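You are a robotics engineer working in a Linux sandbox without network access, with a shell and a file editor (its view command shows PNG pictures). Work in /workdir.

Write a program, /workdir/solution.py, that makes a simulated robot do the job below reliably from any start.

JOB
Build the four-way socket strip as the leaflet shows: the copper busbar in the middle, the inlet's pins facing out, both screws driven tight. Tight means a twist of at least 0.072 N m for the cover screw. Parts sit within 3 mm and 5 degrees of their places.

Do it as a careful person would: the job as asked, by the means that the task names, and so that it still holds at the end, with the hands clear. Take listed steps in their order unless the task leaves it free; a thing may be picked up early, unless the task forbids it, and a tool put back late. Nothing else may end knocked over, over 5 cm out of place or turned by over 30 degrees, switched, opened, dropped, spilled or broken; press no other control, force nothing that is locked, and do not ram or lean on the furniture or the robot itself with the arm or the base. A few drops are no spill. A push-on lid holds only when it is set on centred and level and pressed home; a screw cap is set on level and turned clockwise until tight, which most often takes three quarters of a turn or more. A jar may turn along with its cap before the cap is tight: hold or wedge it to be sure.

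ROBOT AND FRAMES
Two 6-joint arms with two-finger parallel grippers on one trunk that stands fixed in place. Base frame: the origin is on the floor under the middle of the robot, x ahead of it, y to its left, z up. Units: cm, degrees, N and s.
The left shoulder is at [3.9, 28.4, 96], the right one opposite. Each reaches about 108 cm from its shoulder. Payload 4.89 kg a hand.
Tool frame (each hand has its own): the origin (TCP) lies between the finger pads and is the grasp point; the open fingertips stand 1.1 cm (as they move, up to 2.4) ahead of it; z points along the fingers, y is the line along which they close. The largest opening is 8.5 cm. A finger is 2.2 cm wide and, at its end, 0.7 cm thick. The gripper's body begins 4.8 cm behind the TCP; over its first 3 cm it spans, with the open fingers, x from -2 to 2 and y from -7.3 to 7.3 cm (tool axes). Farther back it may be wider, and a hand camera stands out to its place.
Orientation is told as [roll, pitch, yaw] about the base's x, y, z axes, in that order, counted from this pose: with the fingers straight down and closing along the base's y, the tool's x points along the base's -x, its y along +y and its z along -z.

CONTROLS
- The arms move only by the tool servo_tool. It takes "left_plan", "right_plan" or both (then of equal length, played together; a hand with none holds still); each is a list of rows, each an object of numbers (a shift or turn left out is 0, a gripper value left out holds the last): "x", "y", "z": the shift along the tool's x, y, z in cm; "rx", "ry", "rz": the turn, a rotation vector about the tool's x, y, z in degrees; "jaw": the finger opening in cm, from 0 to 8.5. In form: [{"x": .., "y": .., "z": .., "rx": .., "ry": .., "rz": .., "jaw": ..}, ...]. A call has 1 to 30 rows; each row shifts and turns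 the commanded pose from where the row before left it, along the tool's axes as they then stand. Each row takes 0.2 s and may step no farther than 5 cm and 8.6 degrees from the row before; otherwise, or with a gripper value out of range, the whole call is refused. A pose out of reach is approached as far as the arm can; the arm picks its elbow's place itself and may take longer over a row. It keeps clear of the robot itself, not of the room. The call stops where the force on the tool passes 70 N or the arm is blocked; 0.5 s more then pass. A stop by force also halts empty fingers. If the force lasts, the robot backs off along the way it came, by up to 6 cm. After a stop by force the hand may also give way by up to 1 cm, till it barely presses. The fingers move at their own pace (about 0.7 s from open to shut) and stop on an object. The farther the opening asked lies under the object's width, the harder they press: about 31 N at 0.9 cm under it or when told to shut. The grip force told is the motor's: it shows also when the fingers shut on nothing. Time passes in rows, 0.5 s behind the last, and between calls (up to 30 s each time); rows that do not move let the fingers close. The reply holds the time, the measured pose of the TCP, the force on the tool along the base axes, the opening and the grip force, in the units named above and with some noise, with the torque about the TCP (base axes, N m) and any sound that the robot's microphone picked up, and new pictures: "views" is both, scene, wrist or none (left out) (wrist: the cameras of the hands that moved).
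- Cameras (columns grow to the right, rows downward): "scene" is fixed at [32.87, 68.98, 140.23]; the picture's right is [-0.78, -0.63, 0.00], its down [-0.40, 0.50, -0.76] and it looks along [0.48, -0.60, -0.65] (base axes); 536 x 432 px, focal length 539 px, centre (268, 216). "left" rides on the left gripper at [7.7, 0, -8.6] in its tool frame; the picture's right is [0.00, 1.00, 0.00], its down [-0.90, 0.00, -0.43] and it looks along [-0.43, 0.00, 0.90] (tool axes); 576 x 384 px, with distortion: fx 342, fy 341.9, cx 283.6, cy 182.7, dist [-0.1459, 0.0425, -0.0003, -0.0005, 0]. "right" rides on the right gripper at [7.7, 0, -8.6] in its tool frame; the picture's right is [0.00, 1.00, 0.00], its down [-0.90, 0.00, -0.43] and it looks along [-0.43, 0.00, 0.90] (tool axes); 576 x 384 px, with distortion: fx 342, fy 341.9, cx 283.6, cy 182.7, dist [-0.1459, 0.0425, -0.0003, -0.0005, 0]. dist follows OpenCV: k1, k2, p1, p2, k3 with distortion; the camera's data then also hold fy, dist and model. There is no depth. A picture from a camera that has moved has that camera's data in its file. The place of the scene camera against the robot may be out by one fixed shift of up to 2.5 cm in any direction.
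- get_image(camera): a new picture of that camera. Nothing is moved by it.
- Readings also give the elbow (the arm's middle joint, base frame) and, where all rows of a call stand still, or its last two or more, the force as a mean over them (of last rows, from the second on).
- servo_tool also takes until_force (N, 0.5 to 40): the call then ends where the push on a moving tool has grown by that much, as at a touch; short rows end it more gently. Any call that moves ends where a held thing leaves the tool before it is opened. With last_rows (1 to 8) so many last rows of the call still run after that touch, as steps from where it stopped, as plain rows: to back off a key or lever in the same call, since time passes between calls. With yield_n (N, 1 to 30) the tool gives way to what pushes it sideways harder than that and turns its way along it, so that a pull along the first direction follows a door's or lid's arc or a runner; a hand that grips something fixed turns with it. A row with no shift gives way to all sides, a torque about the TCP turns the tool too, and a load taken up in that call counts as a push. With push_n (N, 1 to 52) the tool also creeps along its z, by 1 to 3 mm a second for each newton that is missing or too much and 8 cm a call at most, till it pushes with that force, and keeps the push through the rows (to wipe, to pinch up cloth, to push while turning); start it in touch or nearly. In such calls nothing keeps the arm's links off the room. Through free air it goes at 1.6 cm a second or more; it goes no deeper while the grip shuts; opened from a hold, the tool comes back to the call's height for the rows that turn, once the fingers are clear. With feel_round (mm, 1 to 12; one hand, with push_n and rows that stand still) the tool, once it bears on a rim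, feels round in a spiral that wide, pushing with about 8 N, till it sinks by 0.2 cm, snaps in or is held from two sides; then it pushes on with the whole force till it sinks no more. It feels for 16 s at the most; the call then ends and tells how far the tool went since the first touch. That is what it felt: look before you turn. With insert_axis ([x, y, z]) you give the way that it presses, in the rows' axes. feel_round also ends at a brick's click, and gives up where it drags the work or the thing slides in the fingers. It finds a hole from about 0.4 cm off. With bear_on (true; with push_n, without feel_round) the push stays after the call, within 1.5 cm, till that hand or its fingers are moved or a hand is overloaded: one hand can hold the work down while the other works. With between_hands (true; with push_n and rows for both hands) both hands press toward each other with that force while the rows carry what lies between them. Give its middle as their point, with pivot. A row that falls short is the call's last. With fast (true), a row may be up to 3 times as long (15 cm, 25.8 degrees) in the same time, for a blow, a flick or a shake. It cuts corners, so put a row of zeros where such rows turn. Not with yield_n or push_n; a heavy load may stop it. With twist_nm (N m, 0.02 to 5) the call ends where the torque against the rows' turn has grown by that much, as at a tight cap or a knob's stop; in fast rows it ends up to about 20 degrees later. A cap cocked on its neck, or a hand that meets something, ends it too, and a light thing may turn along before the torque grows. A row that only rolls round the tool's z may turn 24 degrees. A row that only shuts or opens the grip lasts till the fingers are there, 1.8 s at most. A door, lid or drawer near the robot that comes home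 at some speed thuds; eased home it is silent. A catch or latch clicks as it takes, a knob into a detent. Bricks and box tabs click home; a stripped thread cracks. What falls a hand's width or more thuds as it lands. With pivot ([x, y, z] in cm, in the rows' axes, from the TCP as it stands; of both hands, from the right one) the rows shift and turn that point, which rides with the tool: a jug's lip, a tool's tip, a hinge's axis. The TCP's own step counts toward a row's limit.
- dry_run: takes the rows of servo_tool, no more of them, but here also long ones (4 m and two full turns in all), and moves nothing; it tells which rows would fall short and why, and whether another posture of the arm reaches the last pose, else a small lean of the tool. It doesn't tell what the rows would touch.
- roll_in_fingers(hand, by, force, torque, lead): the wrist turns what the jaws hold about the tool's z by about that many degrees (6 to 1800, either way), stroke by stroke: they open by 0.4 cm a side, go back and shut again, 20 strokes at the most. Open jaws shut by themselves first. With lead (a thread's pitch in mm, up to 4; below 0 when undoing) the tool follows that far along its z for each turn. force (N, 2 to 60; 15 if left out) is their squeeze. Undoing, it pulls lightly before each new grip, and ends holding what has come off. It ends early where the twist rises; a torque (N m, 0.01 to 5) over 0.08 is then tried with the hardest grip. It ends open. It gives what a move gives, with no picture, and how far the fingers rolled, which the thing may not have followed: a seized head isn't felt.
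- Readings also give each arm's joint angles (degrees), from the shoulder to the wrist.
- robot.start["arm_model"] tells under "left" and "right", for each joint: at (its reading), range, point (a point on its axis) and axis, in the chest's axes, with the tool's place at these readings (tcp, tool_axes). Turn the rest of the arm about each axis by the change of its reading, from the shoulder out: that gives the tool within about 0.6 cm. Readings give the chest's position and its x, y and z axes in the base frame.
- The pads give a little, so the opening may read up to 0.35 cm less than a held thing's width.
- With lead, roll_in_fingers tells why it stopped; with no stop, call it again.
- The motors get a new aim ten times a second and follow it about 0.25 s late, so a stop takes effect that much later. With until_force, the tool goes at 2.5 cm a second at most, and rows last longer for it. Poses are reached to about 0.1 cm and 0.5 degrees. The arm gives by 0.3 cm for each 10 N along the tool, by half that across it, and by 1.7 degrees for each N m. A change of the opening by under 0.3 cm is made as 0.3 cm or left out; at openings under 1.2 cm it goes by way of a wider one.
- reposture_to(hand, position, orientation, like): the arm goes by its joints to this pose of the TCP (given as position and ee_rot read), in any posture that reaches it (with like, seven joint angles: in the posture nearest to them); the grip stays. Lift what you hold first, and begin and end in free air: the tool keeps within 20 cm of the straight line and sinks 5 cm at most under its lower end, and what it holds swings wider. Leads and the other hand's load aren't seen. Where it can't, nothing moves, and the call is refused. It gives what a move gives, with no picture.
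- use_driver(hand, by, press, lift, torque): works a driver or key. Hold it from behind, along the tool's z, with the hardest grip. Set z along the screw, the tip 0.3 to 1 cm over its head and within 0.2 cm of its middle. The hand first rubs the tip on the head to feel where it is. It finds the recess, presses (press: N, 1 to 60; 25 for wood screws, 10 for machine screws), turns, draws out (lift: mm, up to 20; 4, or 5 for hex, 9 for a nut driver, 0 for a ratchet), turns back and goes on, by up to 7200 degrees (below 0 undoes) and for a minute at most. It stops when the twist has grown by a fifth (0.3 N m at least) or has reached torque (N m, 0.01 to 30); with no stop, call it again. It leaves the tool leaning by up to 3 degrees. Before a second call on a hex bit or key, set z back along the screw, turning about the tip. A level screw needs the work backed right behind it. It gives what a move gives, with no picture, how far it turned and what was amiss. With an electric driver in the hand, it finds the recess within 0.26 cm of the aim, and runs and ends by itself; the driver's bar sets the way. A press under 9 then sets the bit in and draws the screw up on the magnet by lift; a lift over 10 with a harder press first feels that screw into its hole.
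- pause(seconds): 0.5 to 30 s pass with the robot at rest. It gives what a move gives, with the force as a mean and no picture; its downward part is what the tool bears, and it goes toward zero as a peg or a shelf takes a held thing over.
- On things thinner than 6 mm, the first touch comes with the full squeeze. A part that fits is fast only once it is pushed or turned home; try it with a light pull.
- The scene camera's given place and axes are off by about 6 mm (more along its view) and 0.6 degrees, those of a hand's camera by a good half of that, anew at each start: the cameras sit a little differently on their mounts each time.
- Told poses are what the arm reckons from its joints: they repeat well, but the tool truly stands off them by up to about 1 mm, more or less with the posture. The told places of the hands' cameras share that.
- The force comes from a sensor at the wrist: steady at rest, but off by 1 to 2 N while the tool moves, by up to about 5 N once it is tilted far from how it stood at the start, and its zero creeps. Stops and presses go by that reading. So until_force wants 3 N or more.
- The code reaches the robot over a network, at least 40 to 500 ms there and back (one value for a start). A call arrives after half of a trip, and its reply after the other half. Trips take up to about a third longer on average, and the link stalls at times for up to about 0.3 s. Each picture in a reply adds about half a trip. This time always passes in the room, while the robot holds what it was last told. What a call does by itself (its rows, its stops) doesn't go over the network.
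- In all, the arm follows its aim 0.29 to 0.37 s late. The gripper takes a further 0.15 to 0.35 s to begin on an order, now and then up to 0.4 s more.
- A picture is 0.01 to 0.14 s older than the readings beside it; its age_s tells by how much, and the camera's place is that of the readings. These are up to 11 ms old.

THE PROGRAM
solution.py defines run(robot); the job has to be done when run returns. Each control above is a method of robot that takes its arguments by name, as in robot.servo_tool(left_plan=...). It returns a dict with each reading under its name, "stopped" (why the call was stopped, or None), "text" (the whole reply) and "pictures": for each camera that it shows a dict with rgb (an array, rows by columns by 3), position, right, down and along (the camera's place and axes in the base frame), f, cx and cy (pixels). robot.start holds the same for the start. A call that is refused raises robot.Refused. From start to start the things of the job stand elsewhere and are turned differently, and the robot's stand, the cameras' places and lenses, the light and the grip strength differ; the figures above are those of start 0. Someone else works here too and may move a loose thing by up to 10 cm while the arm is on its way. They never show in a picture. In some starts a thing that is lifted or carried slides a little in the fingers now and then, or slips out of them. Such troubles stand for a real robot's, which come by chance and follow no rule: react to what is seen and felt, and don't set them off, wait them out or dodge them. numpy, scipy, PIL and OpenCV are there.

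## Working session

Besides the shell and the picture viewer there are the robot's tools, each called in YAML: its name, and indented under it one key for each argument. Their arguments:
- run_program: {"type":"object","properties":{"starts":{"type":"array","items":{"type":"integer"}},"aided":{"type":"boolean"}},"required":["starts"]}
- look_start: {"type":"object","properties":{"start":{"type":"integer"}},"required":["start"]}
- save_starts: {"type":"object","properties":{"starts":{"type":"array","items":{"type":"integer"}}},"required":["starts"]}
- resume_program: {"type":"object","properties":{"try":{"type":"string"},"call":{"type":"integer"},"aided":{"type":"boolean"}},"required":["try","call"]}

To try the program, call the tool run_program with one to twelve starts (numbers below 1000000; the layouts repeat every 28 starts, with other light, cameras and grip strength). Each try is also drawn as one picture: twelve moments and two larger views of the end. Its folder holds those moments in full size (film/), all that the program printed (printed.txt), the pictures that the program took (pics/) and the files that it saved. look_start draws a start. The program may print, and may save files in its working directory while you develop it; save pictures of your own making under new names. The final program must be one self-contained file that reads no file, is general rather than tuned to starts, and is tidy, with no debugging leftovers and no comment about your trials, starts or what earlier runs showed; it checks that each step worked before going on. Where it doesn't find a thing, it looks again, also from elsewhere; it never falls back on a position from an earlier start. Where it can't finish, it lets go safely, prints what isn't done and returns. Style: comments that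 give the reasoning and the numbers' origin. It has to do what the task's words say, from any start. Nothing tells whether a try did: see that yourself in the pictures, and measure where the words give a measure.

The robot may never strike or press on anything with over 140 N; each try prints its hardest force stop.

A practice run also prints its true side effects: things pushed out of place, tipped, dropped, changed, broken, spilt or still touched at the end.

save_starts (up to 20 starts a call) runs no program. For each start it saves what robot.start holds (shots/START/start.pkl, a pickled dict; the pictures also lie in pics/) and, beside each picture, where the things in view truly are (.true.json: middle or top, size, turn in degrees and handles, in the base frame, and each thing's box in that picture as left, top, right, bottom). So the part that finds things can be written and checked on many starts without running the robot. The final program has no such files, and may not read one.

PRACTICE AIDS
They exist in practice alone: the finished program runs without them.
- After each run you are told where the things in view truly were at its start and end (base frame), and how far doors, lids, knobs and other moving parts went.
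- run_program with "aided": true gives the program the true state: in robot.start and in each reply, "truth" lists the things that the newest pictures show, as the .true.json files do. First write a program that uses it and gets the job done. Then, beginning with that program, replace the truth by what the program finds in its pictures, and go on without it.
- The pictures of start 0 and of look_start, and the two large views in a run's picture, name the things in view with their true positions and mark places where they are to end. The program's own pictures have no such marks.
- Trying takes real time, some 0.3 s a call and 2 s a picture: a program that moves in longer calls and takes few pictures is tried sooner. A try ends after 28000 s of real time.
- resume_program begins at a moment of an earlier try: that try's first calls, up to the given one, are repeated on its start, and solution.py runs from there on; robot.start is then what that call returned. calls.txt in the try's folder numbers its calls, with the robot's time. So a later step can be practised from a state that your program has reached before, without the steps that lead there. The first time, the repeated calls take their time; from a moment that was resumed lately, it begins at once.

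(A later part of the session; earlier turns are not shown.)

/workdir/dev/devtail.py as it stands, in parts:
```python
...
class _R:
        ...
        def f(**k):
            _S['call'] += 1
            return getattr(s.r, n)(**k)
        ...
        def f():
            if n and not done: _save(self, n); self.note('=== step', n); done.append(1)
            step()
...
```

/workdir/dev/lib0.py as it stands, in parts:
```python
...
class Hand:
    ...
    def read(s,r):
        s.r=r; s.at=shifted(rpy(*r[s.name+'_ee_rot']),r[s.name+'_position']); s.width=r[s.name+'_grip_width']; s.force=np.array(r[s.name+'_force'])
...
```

```bash
cd /workdir && cat src/90_job.py && cat dev/devtail.py
```

```text
# ---------------------------------------------------------------------------------------------
# The job
# ---------------------------------------------------------------------------------------------

# Seats in the base. Within a step of the leaflet, the parts that need the fingers beside them
# go in before their neighbours.
BUSBAR_SEATS = [(4.8, -1.4), (4.8, 1.4), (4.8, 0)]  # brass, brass, copper
SMALL_SEATS = {SURGE_BLOCK: (-12.2, 1.3), CUTOUT: (-12.2, -1.3), LENS: (-6.2, -1.7), INLET: (-15, 0), ROCKER: (-9.2, 0)}
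# A screw is taken from the mat and held upright by one grasp, so the hand leans at both ends.
SCREW_TILTS = (60, 55)
SCREW_ENTRY = 0.8  # how deep it goes before the leaning fingertips meet the cover
THREAD_START = 0.75  # how much deeper its thread begins
# Places around a hole that leave no gap if the hole takes a tip within 1 of its middle. A grasp errs most along x.
PECKS = sorted(np.vstack([disc(2.8, corners=6)[:, ::-1], disc(5.4, corners=12)]), key=lambda at: length(at * (1, 1.3)))
# For the slender things: within what distance their hole takes the tip, how far it then sinks at least,
# and what push (N) they bear on the rim without folding over in the fingers.
SLENDER = {SCREW: (0.1, 0.5, 4), DRIVER: (0.2, 0.2, 6)}
TIGHT = 0.13  # N m: well over the 0.072 asked for, and half of what turns the whole strip on the mat


def righted(tool, screw, share=1.0):
    """A leaning tool's pose after that share of a swing to upright, about the head of a screw."""
    return turned(tool, -share * yaw_and_tilt(tool)[1] * tool[:3, 1], apply(screw, SCREW_HEAD * UP))


class Seat(NamedTuple):
    holder: Thing
    local: np.ndarray  # the part's pose in its holder
    depth: float  # how much higher the part stands when it bears on the rim

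    @property
    def pose(self):
        return self.holder.pose @ self.local

    def turned_like(self, part, T):
        """This seat in the one of the part's equivalent turns that is nearest to T."""
        return self._replace(local=min(part.kind.alike(self.local),
                                       key=lambda local: length(rotvec(inverse(T) @ self.holder.pose @ local))))

    def holds(self, part):
        """Is the part here, with no corner of it left up on the rim?"""
        misses = [apply(part.pose, part.kind.hull) - apply(T, part.kind.hull) for T in part.kind.alike(self.pose)]
        play, sunk = (1, 1.5) if part.kind in SLENDER else (0.5, 0.5)  # a screw may be on its thread, or driven
        return any(length(miss[:, :2]).max() < play and -sunk < miss[:, 2].min() and miss[:, 2].max() < 0.6 * self.depth
                   for miss in misses)


class Assembly(Worker):
    def __init__(self, robot):
        super().__init__(robot)
        self.base, self.cover, self.driver, self.block = (self.bench.all(kind)[0]
                                                          for kind in (BASE, COVER, DRIVER, DRIVER_BLOCK))
        self.driving_hand = None
        stock = self.bench.all
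        self.driven = dict.fromkeys(stock(SCREW), 0)  # degrees
        busbars = zip(stock(BRASS) + stock(COPPER), BUSBAR_SEATS)
        inserts = zip(stock(INSERT), ((x, 0) for x in SOCKETS))
        shutters = zip(stock(SHUTTER), stock(INSERT))
        small_parts = ((stock(kind)[0], place) for kind, place in SMALL_SEATS.items())
        self.seats = {  # in the leaflet's order
            **{part: Seat(self.base, pose((*place, POCKET_FLOOR)), 0.7) for part, place in [*busbars, *inserts]},
            **{part: Seat(insert, pose((0, 0, RECESS_FLOOR)), 0.3) for part, insert in shutters},
            **{part: Seat(self.base, pose((*place, POCKET_FLOOR)), 0.7) for part, place in small_parts}}

    def survey(self):
        """Finds everything, and the error of each hand's camera from views of the base."""
        views = self.overview()
        self.bench.map_room(views)
        self.bench.take_stock(views)
        if self.base.lost:
            self.search_bench()
        self.bench.map_room(views)
        for hand in self.hands[::-1]:
            point = min((apply(self.base.pose, (x, 0, 1)) for x in (-8, 0, 8)), key=lambda p: length(p - hand.shoulder))
            close = self.look_round(point, 6, 21, [hand])
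            calibrate(hand, BASE, self.base.pose, close)
            self.note("calibrated", hand.name, hand.mount)  # DEV
            views += close
        for thing in self.bench.stock:
            thing.lose()
        self.bench.take_stock(views)
        self.note("missing", [thing.kind.name for thing in self.bench.lost])  # DEV
        self.search_bench()
        self.bench.map_room(views)
        self.driving_hand = min(self.hands, key=lambda hand: length(hand.shoulder - self.block.middle))

    def aim_at(self, part, seat):
        """Measures the held part and what takes it in one picture, so that the arm's errors cancel."""
        view = part.holder.look()
        self.measure_held(part, view)
        return self.confirm(seat.holder.root, [view])

    def push_in(self, part, seat):
        """Lowers the held part into its seat, and lets go."""
        hand, over = part.holder, seat.depth + 4

        def goal(height):
            return hand.within_reach(raised(seat.pose @ inverse(part.local), height))

        for _ in range(3):
            if part.kind is COVER:  # it has the parts to clear, and is held aside since it would hide the base
                over, aside = STRIP_TOP + HEADROOM, 6.5 * seat.pose[:3, 1] * np.sign(-seat.pose[0, 1])
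                self.travel(hand, hand.within_reach(shifted(goal(over), aside)))
            else:
                self.travel(hand, goal(over))
            if not self.aim_at(part, seat):
                continue
            if not hand.reaches(seat.pose @ inverse(part.local), 0.6):
                break
            hand.go(goal(over))
            hand.descend(goal(seat.depth + 1.6), goal(seat.depth + 0.6))
            if part.kind is not COVER and not self.aim_at(part, seat):
                continue
            hand.settle(goal(seat.depth + 0.6), part.kind.radius)
            self.note("settled", inverse(goal(seat.depth + 0.6)) @ hand.pose)  # DEV
            if self.feel_in(part, seat):
                if part.kind is SCREW:
                    self.onto_thread(part, seat)
                if part.kind is COVER:
                    self.rub_home(hand)
                return self.let_go(part, seat.pose)
            hand.rise(2)
        raise Setback(f"the {part.kind.name} does not go into its seat")

    def feel_in(self, part, seat):
        """Takes the held part down from right over its seat, and tells whether it has gone home."""
        hand, depth, goal = part.holder, seat.depth, seat.pose @ inverse(part.local)
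        capture, entry, press = SLENDER.get(part.kind, (0, 0, 12))

        def gap():
            return hand.pose[2, 3] - goal[2, 3]

        def is_home():  # the screwdriver drops the rest of the way
            return gap() < (1 if part.kind is DRIVER else 0.6 * min(depth, 0.5))

        hand.touch(raised(goal, -0.8), press)
        self.note("touch gap", gap(), inverse(goal) @ hand.pose, hand.force)  # DEV
        if part.kind in SLENDER:  # it is lifted from place to place, since rubbing would fold it over as well
            for at in itertools.takewhile(lambda _: gap() > depth - entry, PECKS):
                beside = shifted(goal, flat(0, 0, 0, yaw_and_tilt(goal)[0])[:3, :2] @ at * capture)
                hand.go(raised(hand.pose, 1.6), raised(beside, depth + 1.4), raised(beside, depth + 0.5), step=0.6)
                hand.touch(raised(beside, -0.8), press)
                self.note("peck", at, flat(0, 0, 0, -yaw_and_tilt(hand.pose)[0])[:3, :3] @ (hand.pose - goal)[:3, 3])  # DEV
            if gap() > depth - entry:
                return False
        if not is_home():
            hand.play([hand.pose] * 3, push_n=10, feel_round=3, insert_axis=[*map(float, -hand.pose[2, :3])])
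            hand.touch(raised(hand.pose, -depth - 0.8), press)
            self.note("felt", gap(), inverse(goal) @ hand.pose, hand.force)  # DEV
        return is_home()

    def rub_home(self, hand):
        """Rubs the cover round within its play, since the edge of a hole may rest on the rocker's shoulder.

        The push is light, or it would not slip. The arm's give takes up most of the circle.
        """
        circle = disc(1, corners=16)
        way = [circle[0] / 2, *circle, circle[0], circle[0] / 2, (0, 0), (0, 0)]
        for _ in range(2):
            hand.play([shifted(hand.pose, np.r_[at, 0]) for at in way], push_n=4)
            self.note("rubbed", hand.pose, hand.force)  # DEV

    def onto_thread(self, screw, seat):
        """Rights the hand, so that its fingertips clear the cover, and lowers the screw onto its thread.

        The head has to slip round in the pads. The screw sinks during the swing, and so presses the
        strip onto the mat instead of dragging it along.
        """
        hand = screw.holder

        def gap():
            return (apply(screw.pose, SCREW_HEAD * UP) - apply(seat.pose, SCREW_HEAD * UP))[2] + THREAD_START

        sink = gap() + 0.15
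        hand.play([raised(righted(hand.pose, screw.pose, share), -sink * min(1, 1.25 * share))
                   for share in [*np.linspace(0, 1, 16)[1:], 1]])
        self.note("swung", sink, gap(), hand.force)  # DEV
        hand.touch(raised(hand.pose, -1), 5, 0.1)
        self.note("on thread", gap(), hand.force)  # DEV
        if gap() > 0.3:  # let go that high, it can spring out and jolt the parts
            raise Setback("the screw binds in its hole")

    def sits(self, part, seat, views):
        """Measures from these views how the part has come to sit, and tells whether that is as it should."""
        if part.kind is SCREW:  # on its thread, its head is 0.45 cm above the cover, and may lean 0.2 cm aside
            head, plain = find_head(raised(seat.pose, SCREW_ENTRY), views)
            self.note("head", head, plain)  # DEV
            return plain > 0.6 and length(head[:2]) < 0.35

        def misplaced(T):
            return apply(T, part.kind.hull) - apply(seat.pose, part.kind.hull)

        shape, others = self.bench.shape_of(part), self.bench.others(part)
        fits = [fit(shape, seat.pose, views, ANY_POSE, others, doubt) for doubt in (0, 0.7)]
        T, quality = max(fits, key=lambda found: found[1] - 0.15 * min(1, length(misplaced(found[0])).max()))
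        if part.kind is COVER and quality > 0.4 and np.abs(misplaced(T)[:, 2]).max() < 0.25:
            self.base.put(flat(*T[:2, 3], BENCH_TOP, yaw_of(T)))  # down all round, so the hidden base went along
        part.put(right_way_round(part.kind, T, views, others) if part.kind is INLET else T)
        self.note("inspect", part.kind.name, quality, inverse(seat.pose) @ T, seat.holds(part), *[f[1] for f in fits])  # DEV
        return quality > (0.25 if part.kind is DRIVER else 0.3) and seat.holds(part)

    def inspect(self, part, seat):
        views = self.look_round(part.middle, 3, 18 + part.kind.radius / 3)
        if part.kind is not COVER:
            self.confirm(seat.holder.root, views)
        if not self.sits(part, seat, views):
            part.lose()
            raise Setback(f"the {part.kind.name} does not sit as it should")
        part.put(seat.pose, seat.holder)

    def fit_part(self, part, seat, tilts=UPRIGHT):
        def allows(hand, there, goal):
            """With a screw, the hand has to swing upright along the strip; across it, it would tip the strip."""
            return part.kind is not SCREW or (abs(there[:3, 1] @ self.base.pose[:3, 0]) < 0.55
                                              and hand.reaches(righted(there, goal)))

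        def plan():
            return plan_grasp(self.bench, self.hands, part, part.kind.alike(seat.pose), tilts,
                              tightest=0, tilt_cost=0.02, allows=allows)

        if part.holder is not seat.holder:
            grasp = None if seat.holds(part) else self.fetch(part, plan, self.hands)
            seat = seat.turned_like(part, grasp.goal if grasp else part.pose)
            if grasp:
                self.push_in(part, seat)
            self.inspect(part, seat)

    def check_parts(self):
        """Looks the parts over once more, and refits any that later work has jolted out of its seat."""
        views = [view for x in (-11, 0, 9) for view in self.look_round(apply(self.base.pose, (x, 0, 2)), 2, 21)]
        self.confirm(self.base, views)
        for part, seat in self.seats.items():
            if part.holder is seat.holder and part.kind not in (COPPER, BRASS):  # the inserts hold those down
                seat = seat.turned_like(part, part.pose)
                if self.sits(part, seat, views):
                    part.put(seat.pose, seat.holder)
                else:
                    part.lose()
        self.find_lost()
        for part, seat in self.seats.items():
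            self.fit_part(part, seat)

    def place_base(self):
        """Shifts the base, if need be, so that the screwdriver's hand reaches both screws upright."""
        def beyond_reach(points):
            return np.maximum(length(points - self.driving_hand.shoulder[:2]).max(-1) - 88, 0)

        for _ in range(4):
            if beyond_reach(apply(self.base.pose, [(x, 0, 0) for x in SCREW_HOLES])[:, :2]) < 1:
                return
            places = self.bench.free_places(self.base, np.eye(4), yaw_of(self.base.pose) + SLIGHT_TURNS, beyond_reach)
            if not self.move(self.base, [T for merit, T in places if merit > places[0][0] - 0.3]):
                break
        raise Setback("there is no place for the base within the screwdriver's reach")

    def fit_cover(self):
        cover, seat = self.cover, Seat(self.base, pose((0, 0, COVER_SEAT)), 0.5)
        if not seat.holds(cover):
            if apply(cover.pose, COVER.hull)[:, 2].max() > BENCH_TOP + 3.5 and cover.pose[2, 2] > 0.7:  # it is on askew
                self.fetch(cover, lambda: plan_grasp(self.bench, self.hands, cover, [raised(cover.pose, 8)]),
                           self.hands)
                self.put_aside(cover)
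            self.place_base()
            self.check_parts()
        self.fit_part(cover, seat)

    def cover_gap(self):
        """Looks how much higher than its seat the cover's highest corner stands."""
        views = self.look_round(self.cover.middle, 3, 23)
        self.confirm(self.base, views)
        T, quality = max((fit(COVER, self.cover.pose, views, ANY_POSE, self.bench.others(self.base), doubt)
                          for doubt in (0, 0.7)), key=lambda found: found[1])
        self.note("cover gap", quality, inverse(self.cover.pose) @ T, apply(T, COVER.hull)[4:, 2] - BENCH_TOP - STRIP_TOP)  # DEV
        return apply(T, COVER.hull)[:, 2].max() - BENCH_TOP - STRIP_TOP

    def close_cover(self):
        """Sees to it that the cover is down all round, or the screws would clamp it askew.

        It rests on two posts only, so setting a screw in can rock it up onto the base's rim, which
        is 0.3 cm high. A cover that is down seems up to 0.17 cm high from the cameras' errors.
        """
        cover = self.cover
        self.fit_cover()
        self.place_base()
        for _ in range(3):
            if self.cover_gap() < 0.2:
                return
            grasp = plan_grasp(self.bench, self.hands, cover, [cover.pose], UPRIGHT, tightest=0)
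            if grasp and self.take(cover, grasp, lift=False):
                self.rub_home(grasp.hand)
                self.let_go(cover, self.base.pose @ pose((0, 0, COVER_SEAT)), self.base)
        if self.cover_gap() > 0.5:  # with less, its middle is within the 3 mm allowed
            raise Setback("the cover does not go down")

    def drive(self, screw, seat):
        driver, hand = self.driver, self.driving_hand

        def plan():
            return plan_grasp(self.bench, [hand], driver, DRIVER.alike(raised(driver.pose, 5)), (0,))

        def goal(height):
            """The tool's pose with the tip that high over the cover, and the wrist in the middle of its range."""
            tip = raised(seat.pose, SCREW_ENTRY + height)
            return min((tip @ flat(0, 0, 0, yaw) @ inverse(driver.local) for yaw in range(0, 360, 15)),
                       key=lambda T: abs(hand.posture(T)[1]))

        def tip_height():
            return driver.pose[2, 3] - BENCH_TOP - STRIP_TOP

        self.fit_part(screw, seat, SCREW_TILTS)
        if driver.holder is not hand:
            self.put_driver_back()
            self.fetch(driver, plan, [hand])
        for _ in range(3):  # aiming anew also finds out whether the screwdriver has slid in the fingers
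            self.travel(hand, goal(4))
            if not self.aim_at(driver, seat):
                continue
            hand.descend(goal(2))
            hand.touch(goal(0), 4, 0.1)
            self.note("head touched", tip_height())  # DEV
            start = goal(tip_height() + 0.7)
            hand.go(raised(start, 1), start, step=0.5)
            hand.settle(start, 10)
            load = hand.weigh(0.5)
            # It must also be down: after its six turns, or with the tip level with the cover, not 0.5 cm higher.
            tight = self.turn_till_tight(hand, screw) and (self.driven[screw] > 5.5 * 360 or tip_height() < 0.3)
            self.draw_out(hand, load)
            if tight:
                print(f"A screw is tight: it resists {TIGHT} N m after {self.driven[screw] / 360:.1f} turns.")
                return
        screw.put(screw.pose)  # to be looked at anew
        raise Setback("the screw does not come tight")

    def turn_till_tight(self, hand, screw):
        """Tells whether the screw has come to resist with the full twist from the very start of a call."""
        for _ in range(8):  # a call makes about two turns
            reply = hand.call("use_driver", hand=hand.name, by=3600, press=10, lift=4, torque=TIGHT)
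            self.note("drove", reply["turned"], self.driver.pose[2, 3] - BENCH_TOP - STRIP_TOP, hand.opening)  # DEV
            self.driven[screw] += reply["turned"]
            if hand.opening < 1:
                raise Setback("the screwdriver has slipped out of the fingers")
            grown = "twist" in (reply["stopped"] or "")
            if reply["stopped"] and (not grown or reply["turned"] < 12):
                return grown
        return False

    def draw_out(self, hand, load):
        """Lifts the screwdriver off a screw; `load` is what the hand bears with it alone.

        The bit may stick in the recess and take the strip's end along, which weighs 3.5 N. So it is
        lifted just clear, and given time to come loose.
        """
        down = hand.pose
        for _ in range(3):
            hand.go(raised(down, 0.8), step=0.4)
            if any(hand.weigh(1.5) < load + 2.4 for _ in range(4)):  # the sensor reads 1 N more after a move up
                self.note("drawn out", load, hand.force)  # DEV
                return hand.rise(3)
            hand.touch(down, 8)
        raise Setback("the screwdriver sticks in the screw")

    def put_driver_back(self):
        seat = Seat(self.block, pose((0, 0, BLOCK_FLOOR)), BLOCK_TOP - BLOCK_FLOOR)
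        hand = self.driver.holder
        if isinstance(hand, Hand):
            local = min((seat.local @ flat(0, 0, 0, yaw) for yaw in range(0, 360, 15)),
                        key=lambda T: abs(hand.posture(self.block.pose @ T @ inverse(self.driver.local))[1]))
            seat = seat._replace(local=local)
            self.push_in(self.driver, seat)
            self.inspect(self.driver, seat)
        elif not self.driver.holder:
            self.fit_part(self.driver, seat, (45, 55, -45, -55))

    def tidy_up(self):
        self.put_driver_back()
        block, home = self.block, self.block.first_taken_at
        for _ in range(3):
            if home is None or length((block.pose - home)[:2, 3]) < 2.5:
                return
            # It is square, and was never turned by as much as an eighth of a turn.
            yaw = yaw_of(block.pose) + wrap(yaw_of(home) - yaw_of(block.pose), 90)
            self.move(block, [flat(*home[:3, 3] - short * X, yaw + turn)
                              for turn in (0, -10, 10) for short in (0, 1.5)])
        raise Setback("the screwdriver's block cannot be put back")

    def steps(self):
        """What is to be done and how, in the leaflet's order."""
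        screws = [(screw, Seat(self.base, pose((x, 0, STRIP_TOP - SCREW_ENTRY)), SCREW_ENTRY))
                  for screw, x in zip(self.bench.all(SCREW), SCREW_HOLES)]
        return [("finding the parts", self.survey),
                *((f"fitting the {part.kind.name}", functools.partial(self.fit_part, part, seat))
                  for part, seat in self.seats.items()),
                ("fitting the cover", self.fit_cover),
                *(("setting a screw in", functools.partial(self.fit_part, *screw, SCREW_TILTS)) for screw in screws),
                ("closing the cover", self.close_cover),
                *(("driving a screw", functools.partial(self.drive, *screw)) for screw in screws),
                ("putting the screwdriver back", self.tidy_up)]

    def free_hands(self):
        """Backs out of whatever went wrong and puts down what the hands still hold."""
        for hand in self.hands:
            if hand.is_out and hand.pose[2, 3] < BENCH_TOP + 25:
                hand.rise(5)
            for thing in [thing for thing in self.bench.stock if thing.holder is hand]:
                hand.set_jaw(0)
                if hand.opening > 0.08 and thing is self.driver:
                    with contextlib.suppress(Setback):
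                        self.put_driver_back()
                    if thing.holder is not hand:
                        continue
                    hand.rise(5)
                    hand.set_jaw(0)
                if hand.opening > 0.08:
                    self.put_aside(thing)
                thing.lose()

    def attempt(self, name, step):
        """Carries a step out, with a few fresh starts. Returns the last setback if it never worked."""
        last, self.vain_searches = None, 0
        for _ in range(15):
            try:
                if last:
                    self.free_hands()
                    self.find_lost()
                step()
                return None
            except (Setback, ValueError) as setback:  # the latter comes of pictures that show no edge to fit
                self.note("SETBACK", setback if isinstance(setback, Setback) else __import__("traceback").format_exc())  # DEV
                print(f"Setback in {name}: {setback}")
                last = setback
                if self.vain_searches > 2:
                    break
        return last

    def work(self):
        steps = self.steps()
        for number, (name, step) in enumerate(steps):
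            setback = self.attempt(name, step)
            if setback:
                print(f"Giving up, since {setback}. Not done: {', '.join(name for name, _ in steps[number:])}.")
                break
        else:
            print("The strip is built, and the screwdriver is back in its block.")
        for finish in [self.free_hands] + [functools.partial(self.travel, hand, hand.park) for hand in self.hands]:
            try:
                finish()
            except Setback as setback:
                print(f"The hands are not clear, since {setback}.")


def run(robot):
    Assembly(robot).work()


# DEV ONLY
import pickle, traceback, copy
_LOG = open('log.txt', 'w'); _S = {'t': 0, 'pic': 0, 'call': 0}
def _f(a):
    if isinstance(a, Grasp):
        T = a.goal @ inverse(a.held)
        return f'{a.hand.name} tool{np.round(a.tool[:3,3],2).tolist()} open {a.opening:.1f} goal{np.round(T[:3,3],1).tolist()} yt{np.round(yaw_and_tilt(T)).tolist()}'
    if isinstance(a, np.ndarray) and a.shape == (4, 4):
        return '[' + ' '.join(f'{x:.2f}' for x in a[:3, 3]) + ' | ' + ' '.join(f'{x:.1f}' for x in rotvec(a)) + ']'
    if isinstance(a, np.ndarray): return str(np.round(a, 2).tolist())
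    if isinstance(a, (float, np.floating)): return f'{a:.2f}'
    return str(a)
def _note(self, *a):
    _LOG.write(f"{_S['t']:.0f}s c{_S['call']} p{_S['pic']} " + ' '.join(map(_f, a)) + '\n'); _LOG.flush()
Worker.note = _note
_hn = Hand.note; _SEEN = set()
def _hnote(self, r):
    _S['t'] = r['time_s']
    for t in r.get('truth') or ():
        if t['name'] not in _SEEN: _SEEN.add(t['name']); _note(None, 'TRUTH', {k: v for k, v in t.items() if k != 'box'})
    for l in r.get('text', '').split('\n'):
        if l and not l.startswith(('time_s', 'left_', 'right_', 'chest', 'stops so far')) and 'changed by as much as was asked' not in l and 'joints allow' not in l and _S['call']: _note(None, '   >>', l[:220])
    return _hn(self, r)
Hand.note = _hnote
_look = Hand.look
def _hlook(self):
    v = _look(self); _S['pic'] += 1
    pic = dict(v.picture); pic['rgb'] = cv2.imencode('.png', pic['rgb'])[1]
    pickle.dump(dict(pic=pic, hand=self.name, opening=self.opening, mount=self.mount, pose=self.pose,
                     things=[(t.kind.name, t.pose, isinstance(t.holder, Hand)) for t in _S['w'].bench.things]), open(f"v{_S['pic']:03d}.pkl", 'wb'))
    return v
Hand.look = _hlook
class _R:
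    def __init__(s, r): s.r = r; s.start = r.start; s.Refused = r.Refused
    def __getattr__(s, n):
        def f(**k):
            _S['call'] += 1
            return getattr(s.r, n)(**k)
        return f
_init = Worker.__init__
def _winit(self, robot): _S['w'] = self; _init(self, robot)
Worker.__init__ = _winit
def _save(w, n):
    T = w._all; idx = lambda h: h.name if isinstance(h, Hand) else T.index(h) if h else None
    pickle.dump(dict(things=[(t.kind.name, t.local, idx(t.holder), t.lost, t in w.bench.stock) for t in T], on_mat=np.packbits(w.bench.on_mat), clutter=w.bench.clutter[::5, ::5].copy(),
        hands=[(h.mount, h.pads, h.pose, h.opening) for h in w.hands], home=[t.first_taken_at for t in T], dh=w.driving_hand.name, S={k: v for k, v in _S.items() if k != 'w'}), open(f'state{n:02d}.pkl', 'wb'))
def _load(w, f):
    d = pickle.load(open(f, 'rb')); K = {k.name: k for k in globals().values() if isinstance(k, Kind)}; T = w._all
    for t, (n, l, h, lost, _) in zip(T, d['things']): t.kind, t.local, t.lost, t.holder = K[n], l, lost, None if h is None else T[h] if isinstance(h, int) else w.hands[h == 'right']
    w.bench.stock = [t for t, x in zip(T, d['things']) if x[4]]
    w.bench.on_mat = np.unpackbits(d['on_mat']).reshape(w.bench.on_mat.shape) > 0; w.bench.clutter = np.kron(d['clutter'], np.ones((5, 5), np.float32))
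    for h, x in zip(w.hands, d['hands']): h.mount, h.pads, h.pose, h.opening = x
    w.driving_hand = w.hands[d['dh'] == 'right']
    for t, x in zip(T, d['home']): t.first_taken_at = x
    _S.update(d['S'])
RESUME = None
STOP = 99
SKIP = ()
if SKIP: Assembly.check_parts = lambda self: None
_steps = Assembly.steps
def _dsteps(self):
    first = 0; self._all = list(self.bench.stock); steps = _steps(self)
    if RESUME:
        _load(self, f'/workdir/runs/{RESUME[0]}/state{RESUME[1]:02d}.pkl'); first = RESUME[1]
    def wrap_(n, name, step):
        done = []
        def f():
            if n and not done: _save(self, n); self.note('=== step', n); done.append(1)
            step()
        return name, f
    return [wrap_(n, *s) for n, s in enumerate(steps) if first <= n < STOP and n not in SKIP]
Assembly.steps = _dsteps
_hinit = Hand.__init__
def _hi(self, robot, name):
    if RESUME: robot.start = pickle.load(open('/workdir/shots/0/start.pkl', 'rb'))
    _hinit(self, robot, name)
Hand.__init__ = _hi
#EXP
_run = run
def run(robot):
    try: _run(_R(robot))
    except Exception:
        _note(None, traceback.format_exc()); print(traceback.format_exc()[-160:])
    print('end', _S['t'], _S['call'], _S['pic'])
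```

```bash
cd /workdir && wc -l src/* && ls runs/067_start201/pics | grep png | tail -45 | tr '\n' ' ' && cat runs/067_start201/printed.txt && cat dev/tidy.py
```

```text
   108 src/10_geometry.py
   144 src/20_shapes.py
   126 src/30_kinds.py
   375 src/40_views.py
   183 src/50_hands.py
   266 src/60_bench.py
   111 src/70_grasps.py
   375 src/80_worker.py
   454 src/90_job.py
  2142 total
483_right.png 490_right.png 494_right.png 503_right.png 505_right.png 507_right.png 509_right.png 516_right.png 520_right.png 526_right.png 528_right.png 530_right.png 532_right.png 534_right.png 536_right.png 538_right.png 540_right.png 542_right.png 545_right.png 552_right.png 565_right.png 567_right.png 569_right.png 571_right.png 584_right.png 591_right.png 594_right.png 605_right.png 607_right.png 609_right.png 611_right.png 623_right.png 630_right.png 633_right.png 645_right.png 647_right.png 649_right.png 651_right.png 658_right.png 676_right.png 697_right.png 700_right.png 712_right.png 714_right.png 716_right.png Setback in fitting the insert: the insert is not in the jaws as it should be
Setback in fitting the insert: the insert is not in the jaws as it should be
A screw is tight: it resists 0.13 N m after 4.4 turns.
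A screw is tight: it resists 0.13 N m after 5.6 turns.
The strip is built, and the screwdriver is back in its block.
exec(open('/workdir/dev/off.py').read())
import os,re
class Run:
    def __init__(s,run,base):
        s.d=f'/workdir/runs/{run}/pics/'; s.names=sorted((int(f.split('_')[0]),f.split('_')[1][:-4]) for f in os.listdir(s.d) if f.endswith('.png') and not f.startswith('000'))
        s.H={}
        for h in ('left','right'):
            H=s.H[h]=FH(h)
            st=json.load(open(s.d+f'000_{h}.json')) if os.path.exists(s.d+f'000_{h}.json') else None
        vs=[s.view(n) for n,_ in s.names[8:20]]
        for h in ('right','left'): calibrate(s.H[h],BASE,base,[v for v in vs if v.hand.name==h])
    def view(s,n,opening=8.5):
        h=dict(s.names)[n]; p=json.load(open(s.d+f'{n:03d}_{h}.json')); p['rgb']=cv2.imread(s.d+f'{n:03d}_{h}.png')[:,:,::-1].copy()
        s.H[h].opening=opening; return s.H[h].view(p)
    def first_drive(s): return next(int(l.split()[0]) for l in open(s.d+'../calls.txt') if 'use_driver' in l)
RUNS={200:('066',72,-17.7,-91,72.0,-17.8,-92),201:('067',70.7,-13.5,-121,70.5,-13.5,-121),202:('067',81.4,-1.5,-92,81.4,-1.6,-92),203:('067',77.2,-9.3,-90,77.2,-9.3,-91),204:('067',74.2,-.3,-54,74.1,-.4,-54),205:('067',74.6,-8.1,-92,74.6,-7.1,-94),206:('067',69.9,-11.6,89,70,-11.5,89),207:('067',75.3,-7.5,-91,75.3,-7.9,-91),208:('067',75.8,-7,-90,76.2,-7.1,-90),209:('067',70,-2,-53,70.1,-2,-54)}
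def open_run(s): r=RUNS[s]; return Run(f'{r[0]}_start{s}',flat(r[1],r[2],74,r[3]))
```

```bash
cd /workdir && python3 - <<'P'
import os
for run in ('067_start201','067_start208'):
    n=sorted(int(f.split('_')[0]) for f in os.listdir(f'runs/{run}/pics') if f.endswith('.png') and not f.startswith('000'))
    print(run,len(n),[(p,p-i-1) for i,p in enumerate(n)][-32:])
    L=open(f'runs/{run}/calls.txt').read().split('\n')
    print(len(L), [l for l in L if 'use_driver' in l][:1], set(l.split()[-1] for l in L if l))
P
cat src/50_hands.py
```

```text
067_start201 157 [(534, 408), (536, 409), (538, 410), (540, 411), (542, 412), (545, 414), (552, 420), (565, 432), (567, 433), (569, 434), (571, 435), (584, 447), (591, 453), (594, 455), (605, 465), (607, 466), (609, 467), (611, 468), (623, 479), (630, 485), (633, 487), (645, 498), (647, 499), (649, 500), (651, 501), (658, 507), (676, 524), (697, 544), (700, 546), (712, 557), (714, 558), (716, 559)]
661 ['612 1740.2 s use_driver'] {'servo_tool', 'pause', 'use_driver'}
067_start208 171 [(600, 460), (603, 462), (622, 480), (624, 481), (626, 482), (629, 484), (631, 485), (633, 486), (637, 489), (639, 490), (641, 491), (644, 493), (646, 494), (648, 495), (651, 497), (653, 498), (655, 499), (657, 500), (671, 513), (678, 519), (681, 521), (697, 536), (699, 537), (701, 538), (703, 539), (712, 547), (729, 563), (749, 582), (752, 584), (764, 595), (766, 596), (768, 597)]
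711 ['662 1765.6 s use_driver'] {'servo_tool', 'pause', 'use_driver'}


# ---------------------------------------------------------------------------------------------
# The hands
# ---------------------------------------------------------------------------------------------


class Setback(Exception):
    """A step went wrong; looking again and trying anew may mend it."""


def tool_pose(point, yaw, tilt=0.0):
    """Fingers that close level, leaning about that line; a positive tilt lifts the camera."""
    return flat(*point, yaw) @ pose(turn=(0, tilt, 0)) @ FINGERS_DOWN


def yaw_and_tilt(T):
    return math.degrees(math.atan2(-T[0, 1], T[1, 1])), math.degrees(math.atan2(T[2, 0], -T[2, 2]))


def hand_boxes(opening):
    """The whole hand in its tool frame: fingers, body, housing, the box on that, and the camera."""
    return finger_boxes(opening) + [(oblong(4, 14.8), -9.5, -4.7), (oblong(8, 8), -20, -9.5),
                                    (oblong(2.6, 4, -4.3), -11.8, -8), (oblong(4, 4.6, 8), -11.3, -8)]


@functools.cache
def hand_points(opening):
    """Points all over the hand's skin, closer together toward the fingertips."""
    points = []
    for outline, back, front in hand_boxes(opening):
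        spacing = 0.3 if front > 0 else 0.6 if front > -4 else 1.2
        (x0, y0), (x1, y1) = outline.min(0), outline.max(0)
        lines = [np.linspace(a, b, 2 + int((b - a) / spacing)) for a, b in ((x0, x1), (y0, y1), (back, front))]
        block = np.stack(np.meshgrid(*lines, indexing="ij"), -1)
        skin = np.ones(block.shape[:3], bool)
        skin[1:-1, 1:-1, 1:-1] = False
        points.append(block[skin])
    return np.vstack(points)


class Hand:
    """One arm with its gripper and camera. Link lengths and the wrist's range are the arm model's."""

    UPPER_ARM, FOREARM = 42.5, 39.2
    ROLL_LIMIT = 170  # the last joint turns 175 degrees either way

    def __init__(self, robot, name):
        self.robot, self.name, self.side = robot, name, 1 if name == "left" else -1
        self.shoulder = np.array([6.0, 42.0 * self.side, 96.0])
        self.park = tool_pose((42, 48 * self.side, 106), 0)
        self.pads = np.eye(4)  # in the tool's frame: where they last gripped, with the axes that were level then
        self.note(robot.start)
        camera = robot.start["pictures"][name]
        self.mount = inverse(self.pose) @ framed(camera["right"], camera["down"], camera["along"], camera["position"])

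    def note(self, reply):
        self.pose = pose(reply[f"{self.name}_position"])
        self.pose[:3, :3] = Rotation.from_euler("xyz", reply[f"{self.name}_ee_rot"], degrees=True).as_matrix()
        self.pose = self.pose @ FINGERS_DOWN
        self.opening = reply[f"{self.name}_grip_width"]
        self.force = np.array(reply[f"{self.name}_force"])
        return reply

    def call(self, control, **arguments):
        try:
            return self.note(getattr(self.robot, control)(**arguments))
        except self.robot.Refused as refusal:
            raise Setback(str(refusal)) from refusal

    @property
    def is_out(self):
        return length(self.pose[:3, 3] - self.park[:3, 3]) > 5

    def posture(self, T):
        """For a tool pose: how much farther the arm could stretch, the last joint's angle, and the
        middles of the wrist's three joints."""
        last = T[:3, 3] - 24.2 * T[:3, 2]
        out = (last - self.shoulder)[:2]
        bearing = math.atan2(out[1], out[0]) + self.side * math.asin(min(1, 13.4 / length(out)))
        normal = np.array([-math.sin(bearing), math.cos(bearing), 0])  # of the plane in which the arm bends
        (x, y, z), (nx, ny, _) = T[:3, 2], normal
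        axis = unit((-z * ny, z * nx, x * ny - y * nx))  # at right angles to the tool's z and to that normal
        middle = last - 10 * axis
        first = middle + 13.4 * self.side * normal
        roll = math.degrees(math.atan2(axis @ T[:3, 1], -axis @ T[:3, 0]))
        return self.UPPER_ARM + self.FOREARM - length(first - self.shoulder), roll, np.array([last, middle, first])

    def links(self, T):
        """For a tool pose: points along the middle of the wrist and of the forearm, with the elbow up."""
        last, middle, first = self.posture(T)[2]
        back, span = unit(self.shoulder - first), length(self.shoulder - first)
        along = min(self.FOREARM, (self.FOREARM ** 2 + span ** 2 - self.UPPER_ARM ** 2) / (2 * span))
        elbow = first + along * back + math.sqrt(max(0, self.FOREARM ** 2 - along ** 2)) * unit(UP - back[2] * back)
        return np.vstack([last, np.linspace(middle, first, 3), np.linspace(first, elbow, 7)[1:]])

    def reaches(self, T, spare=0.8):
        slack, roll, _ = self.posture(T)
        return spare < slack < 55 and abs(roll) < self.ROLL_LIMIT - 3 * spare

    def can_work_at(self, T):
        """Is it in reach, with the jaws level and the wrist well above the bench?"""
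        return abs(T[2, 1]) < 0.3 and abs(yaw_and_tilt(T)[1]) < 62 and self.reaches(T)

    def within_reach(self, T):
        """T, drawn level toward the shoulder as far as need be."""
        for _ in range(4):
            T = shifted(T, max(0, 0.6 - self.posture(T)[0]) * unit((self.shoulder - T[:3, 3]) * (1, 1, 0)))
        return T

    def play(self, poses, jaw=None, views="none", **options):
        """Goes through the poses. Only a touch that was asked for may stop it."""
        for first in range(0, len(poses), 30):
            chunk = poses[first:first + 30]
            steps = [inverse(a) @ b for a, b in zip([self.pose] + chunk, chunk)]
            rows = [dict(zip(("x", "y", "z", "rx", "ry", "rz"), map(float, np.r_[step[:3, 3], rotvec(step)])))
                    for step in steps]
            if jaw is not None and first == 0:
                rows[0]["jaw"] = float(np.clip(jaw, 0, 8.5))
            reply = self.call("servo_tool", **{f"{self.name}_plan": rows}, views=views, **options)
            if reply["stopped"]:
                if not options or "left the tool" in reply["stopped"]:
                    raise Setback(reply["stopped"])
                break
        return reply

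    def go(self, *goals, step=2.0, **options):
        """Goes in straight lines; the last row stands still, so that the pose is read at rest."""
        poses = [self.pose]
        for goal in goals:
            way = inverse(poses[-1]) @ goal
            count = max(1, math.ceil(length(way[:3, 3]) / step), math.ceil(length(rotvec(way)) / 8))
            poses += on_the_way(poses[-1], goal, count)
        return self.play(poses[1:] + poses[-1:], **options)

    def touch(self, goal, force=5.0, step=0.08):
        """Goes toward the goal until something resists, and tells whether something did."""
        return bool(self.go(goal, step=step, until_force=force)["stopped"])

    def lower(self, goal, beyond, step=0.1):
        """Goes down to the goal and a little beyond, slowly at the end, unless something resists."""
        return self.touch(raised(goal, 1.0), 8, 0.5) or self.touch(raised(goal, -beyond), 5, step)

    def descend(self, *goals):
        """Goes down a way that should be free, and backs off if it is not."""
        if self.go(*goals, step=0.5, until_force=8)["stopped"]:
            self.rise(2)
            raise Setback("the hand met something on its way down")

    def rise(self, by):
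        self.go(raised(self.pose, 0.6 * by), self.within_reach(raised(self.pose, by)), step=0.9)

    def settle(self, goal, radius):
        """Brings the tool over the goal to within 0.3 mm, and points `radius` from it nearly as well.

        The joints stick on short moves, so every correction comes down afresh from 1 cm above,
        and since each arrival scatters, later corrections are averaged with the earlier ones.
        """
        for trial in range(1, 6):
            shift, turn = goal[:3, 3] - self.pose[:3, 3], rotvec(goal @ inverse(self.pose))
            if length(shift[:2]) < 0.03 and abs(shift[2]) < 0.2 and length(turn) < min(0.35, 3 / radius):
                return
            share = 1 / max(1, trial - 1)
            target = shifted(turned(self.pose, turn * share, self.pose[:3, 3]), shift * share)
            self.descend(raised(target, 1), target)

    def weigh(self, seconds):
        """The downward force on the tool, as a mean over that time at rest."""
        self.call("pause", seconds=seconds)
        return -self.force[2]

    def set_jaw(self, opening):
        self.play([self.pose], jaw=opening)

    def grip(self):
        self.set_jaw(0)
        self.pads = pose((0, 0, tip_reach(self.opening) - 0.5), (0, yaw_and_tilt(self.pose)[1], 0))

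    def back_off(self, by):
        self.go(self.pose @ pose((0, 0, -by)))

    def look(self):
        return View(self.play([self.pose], views="wrist")["pictures"][self.name], self)
```

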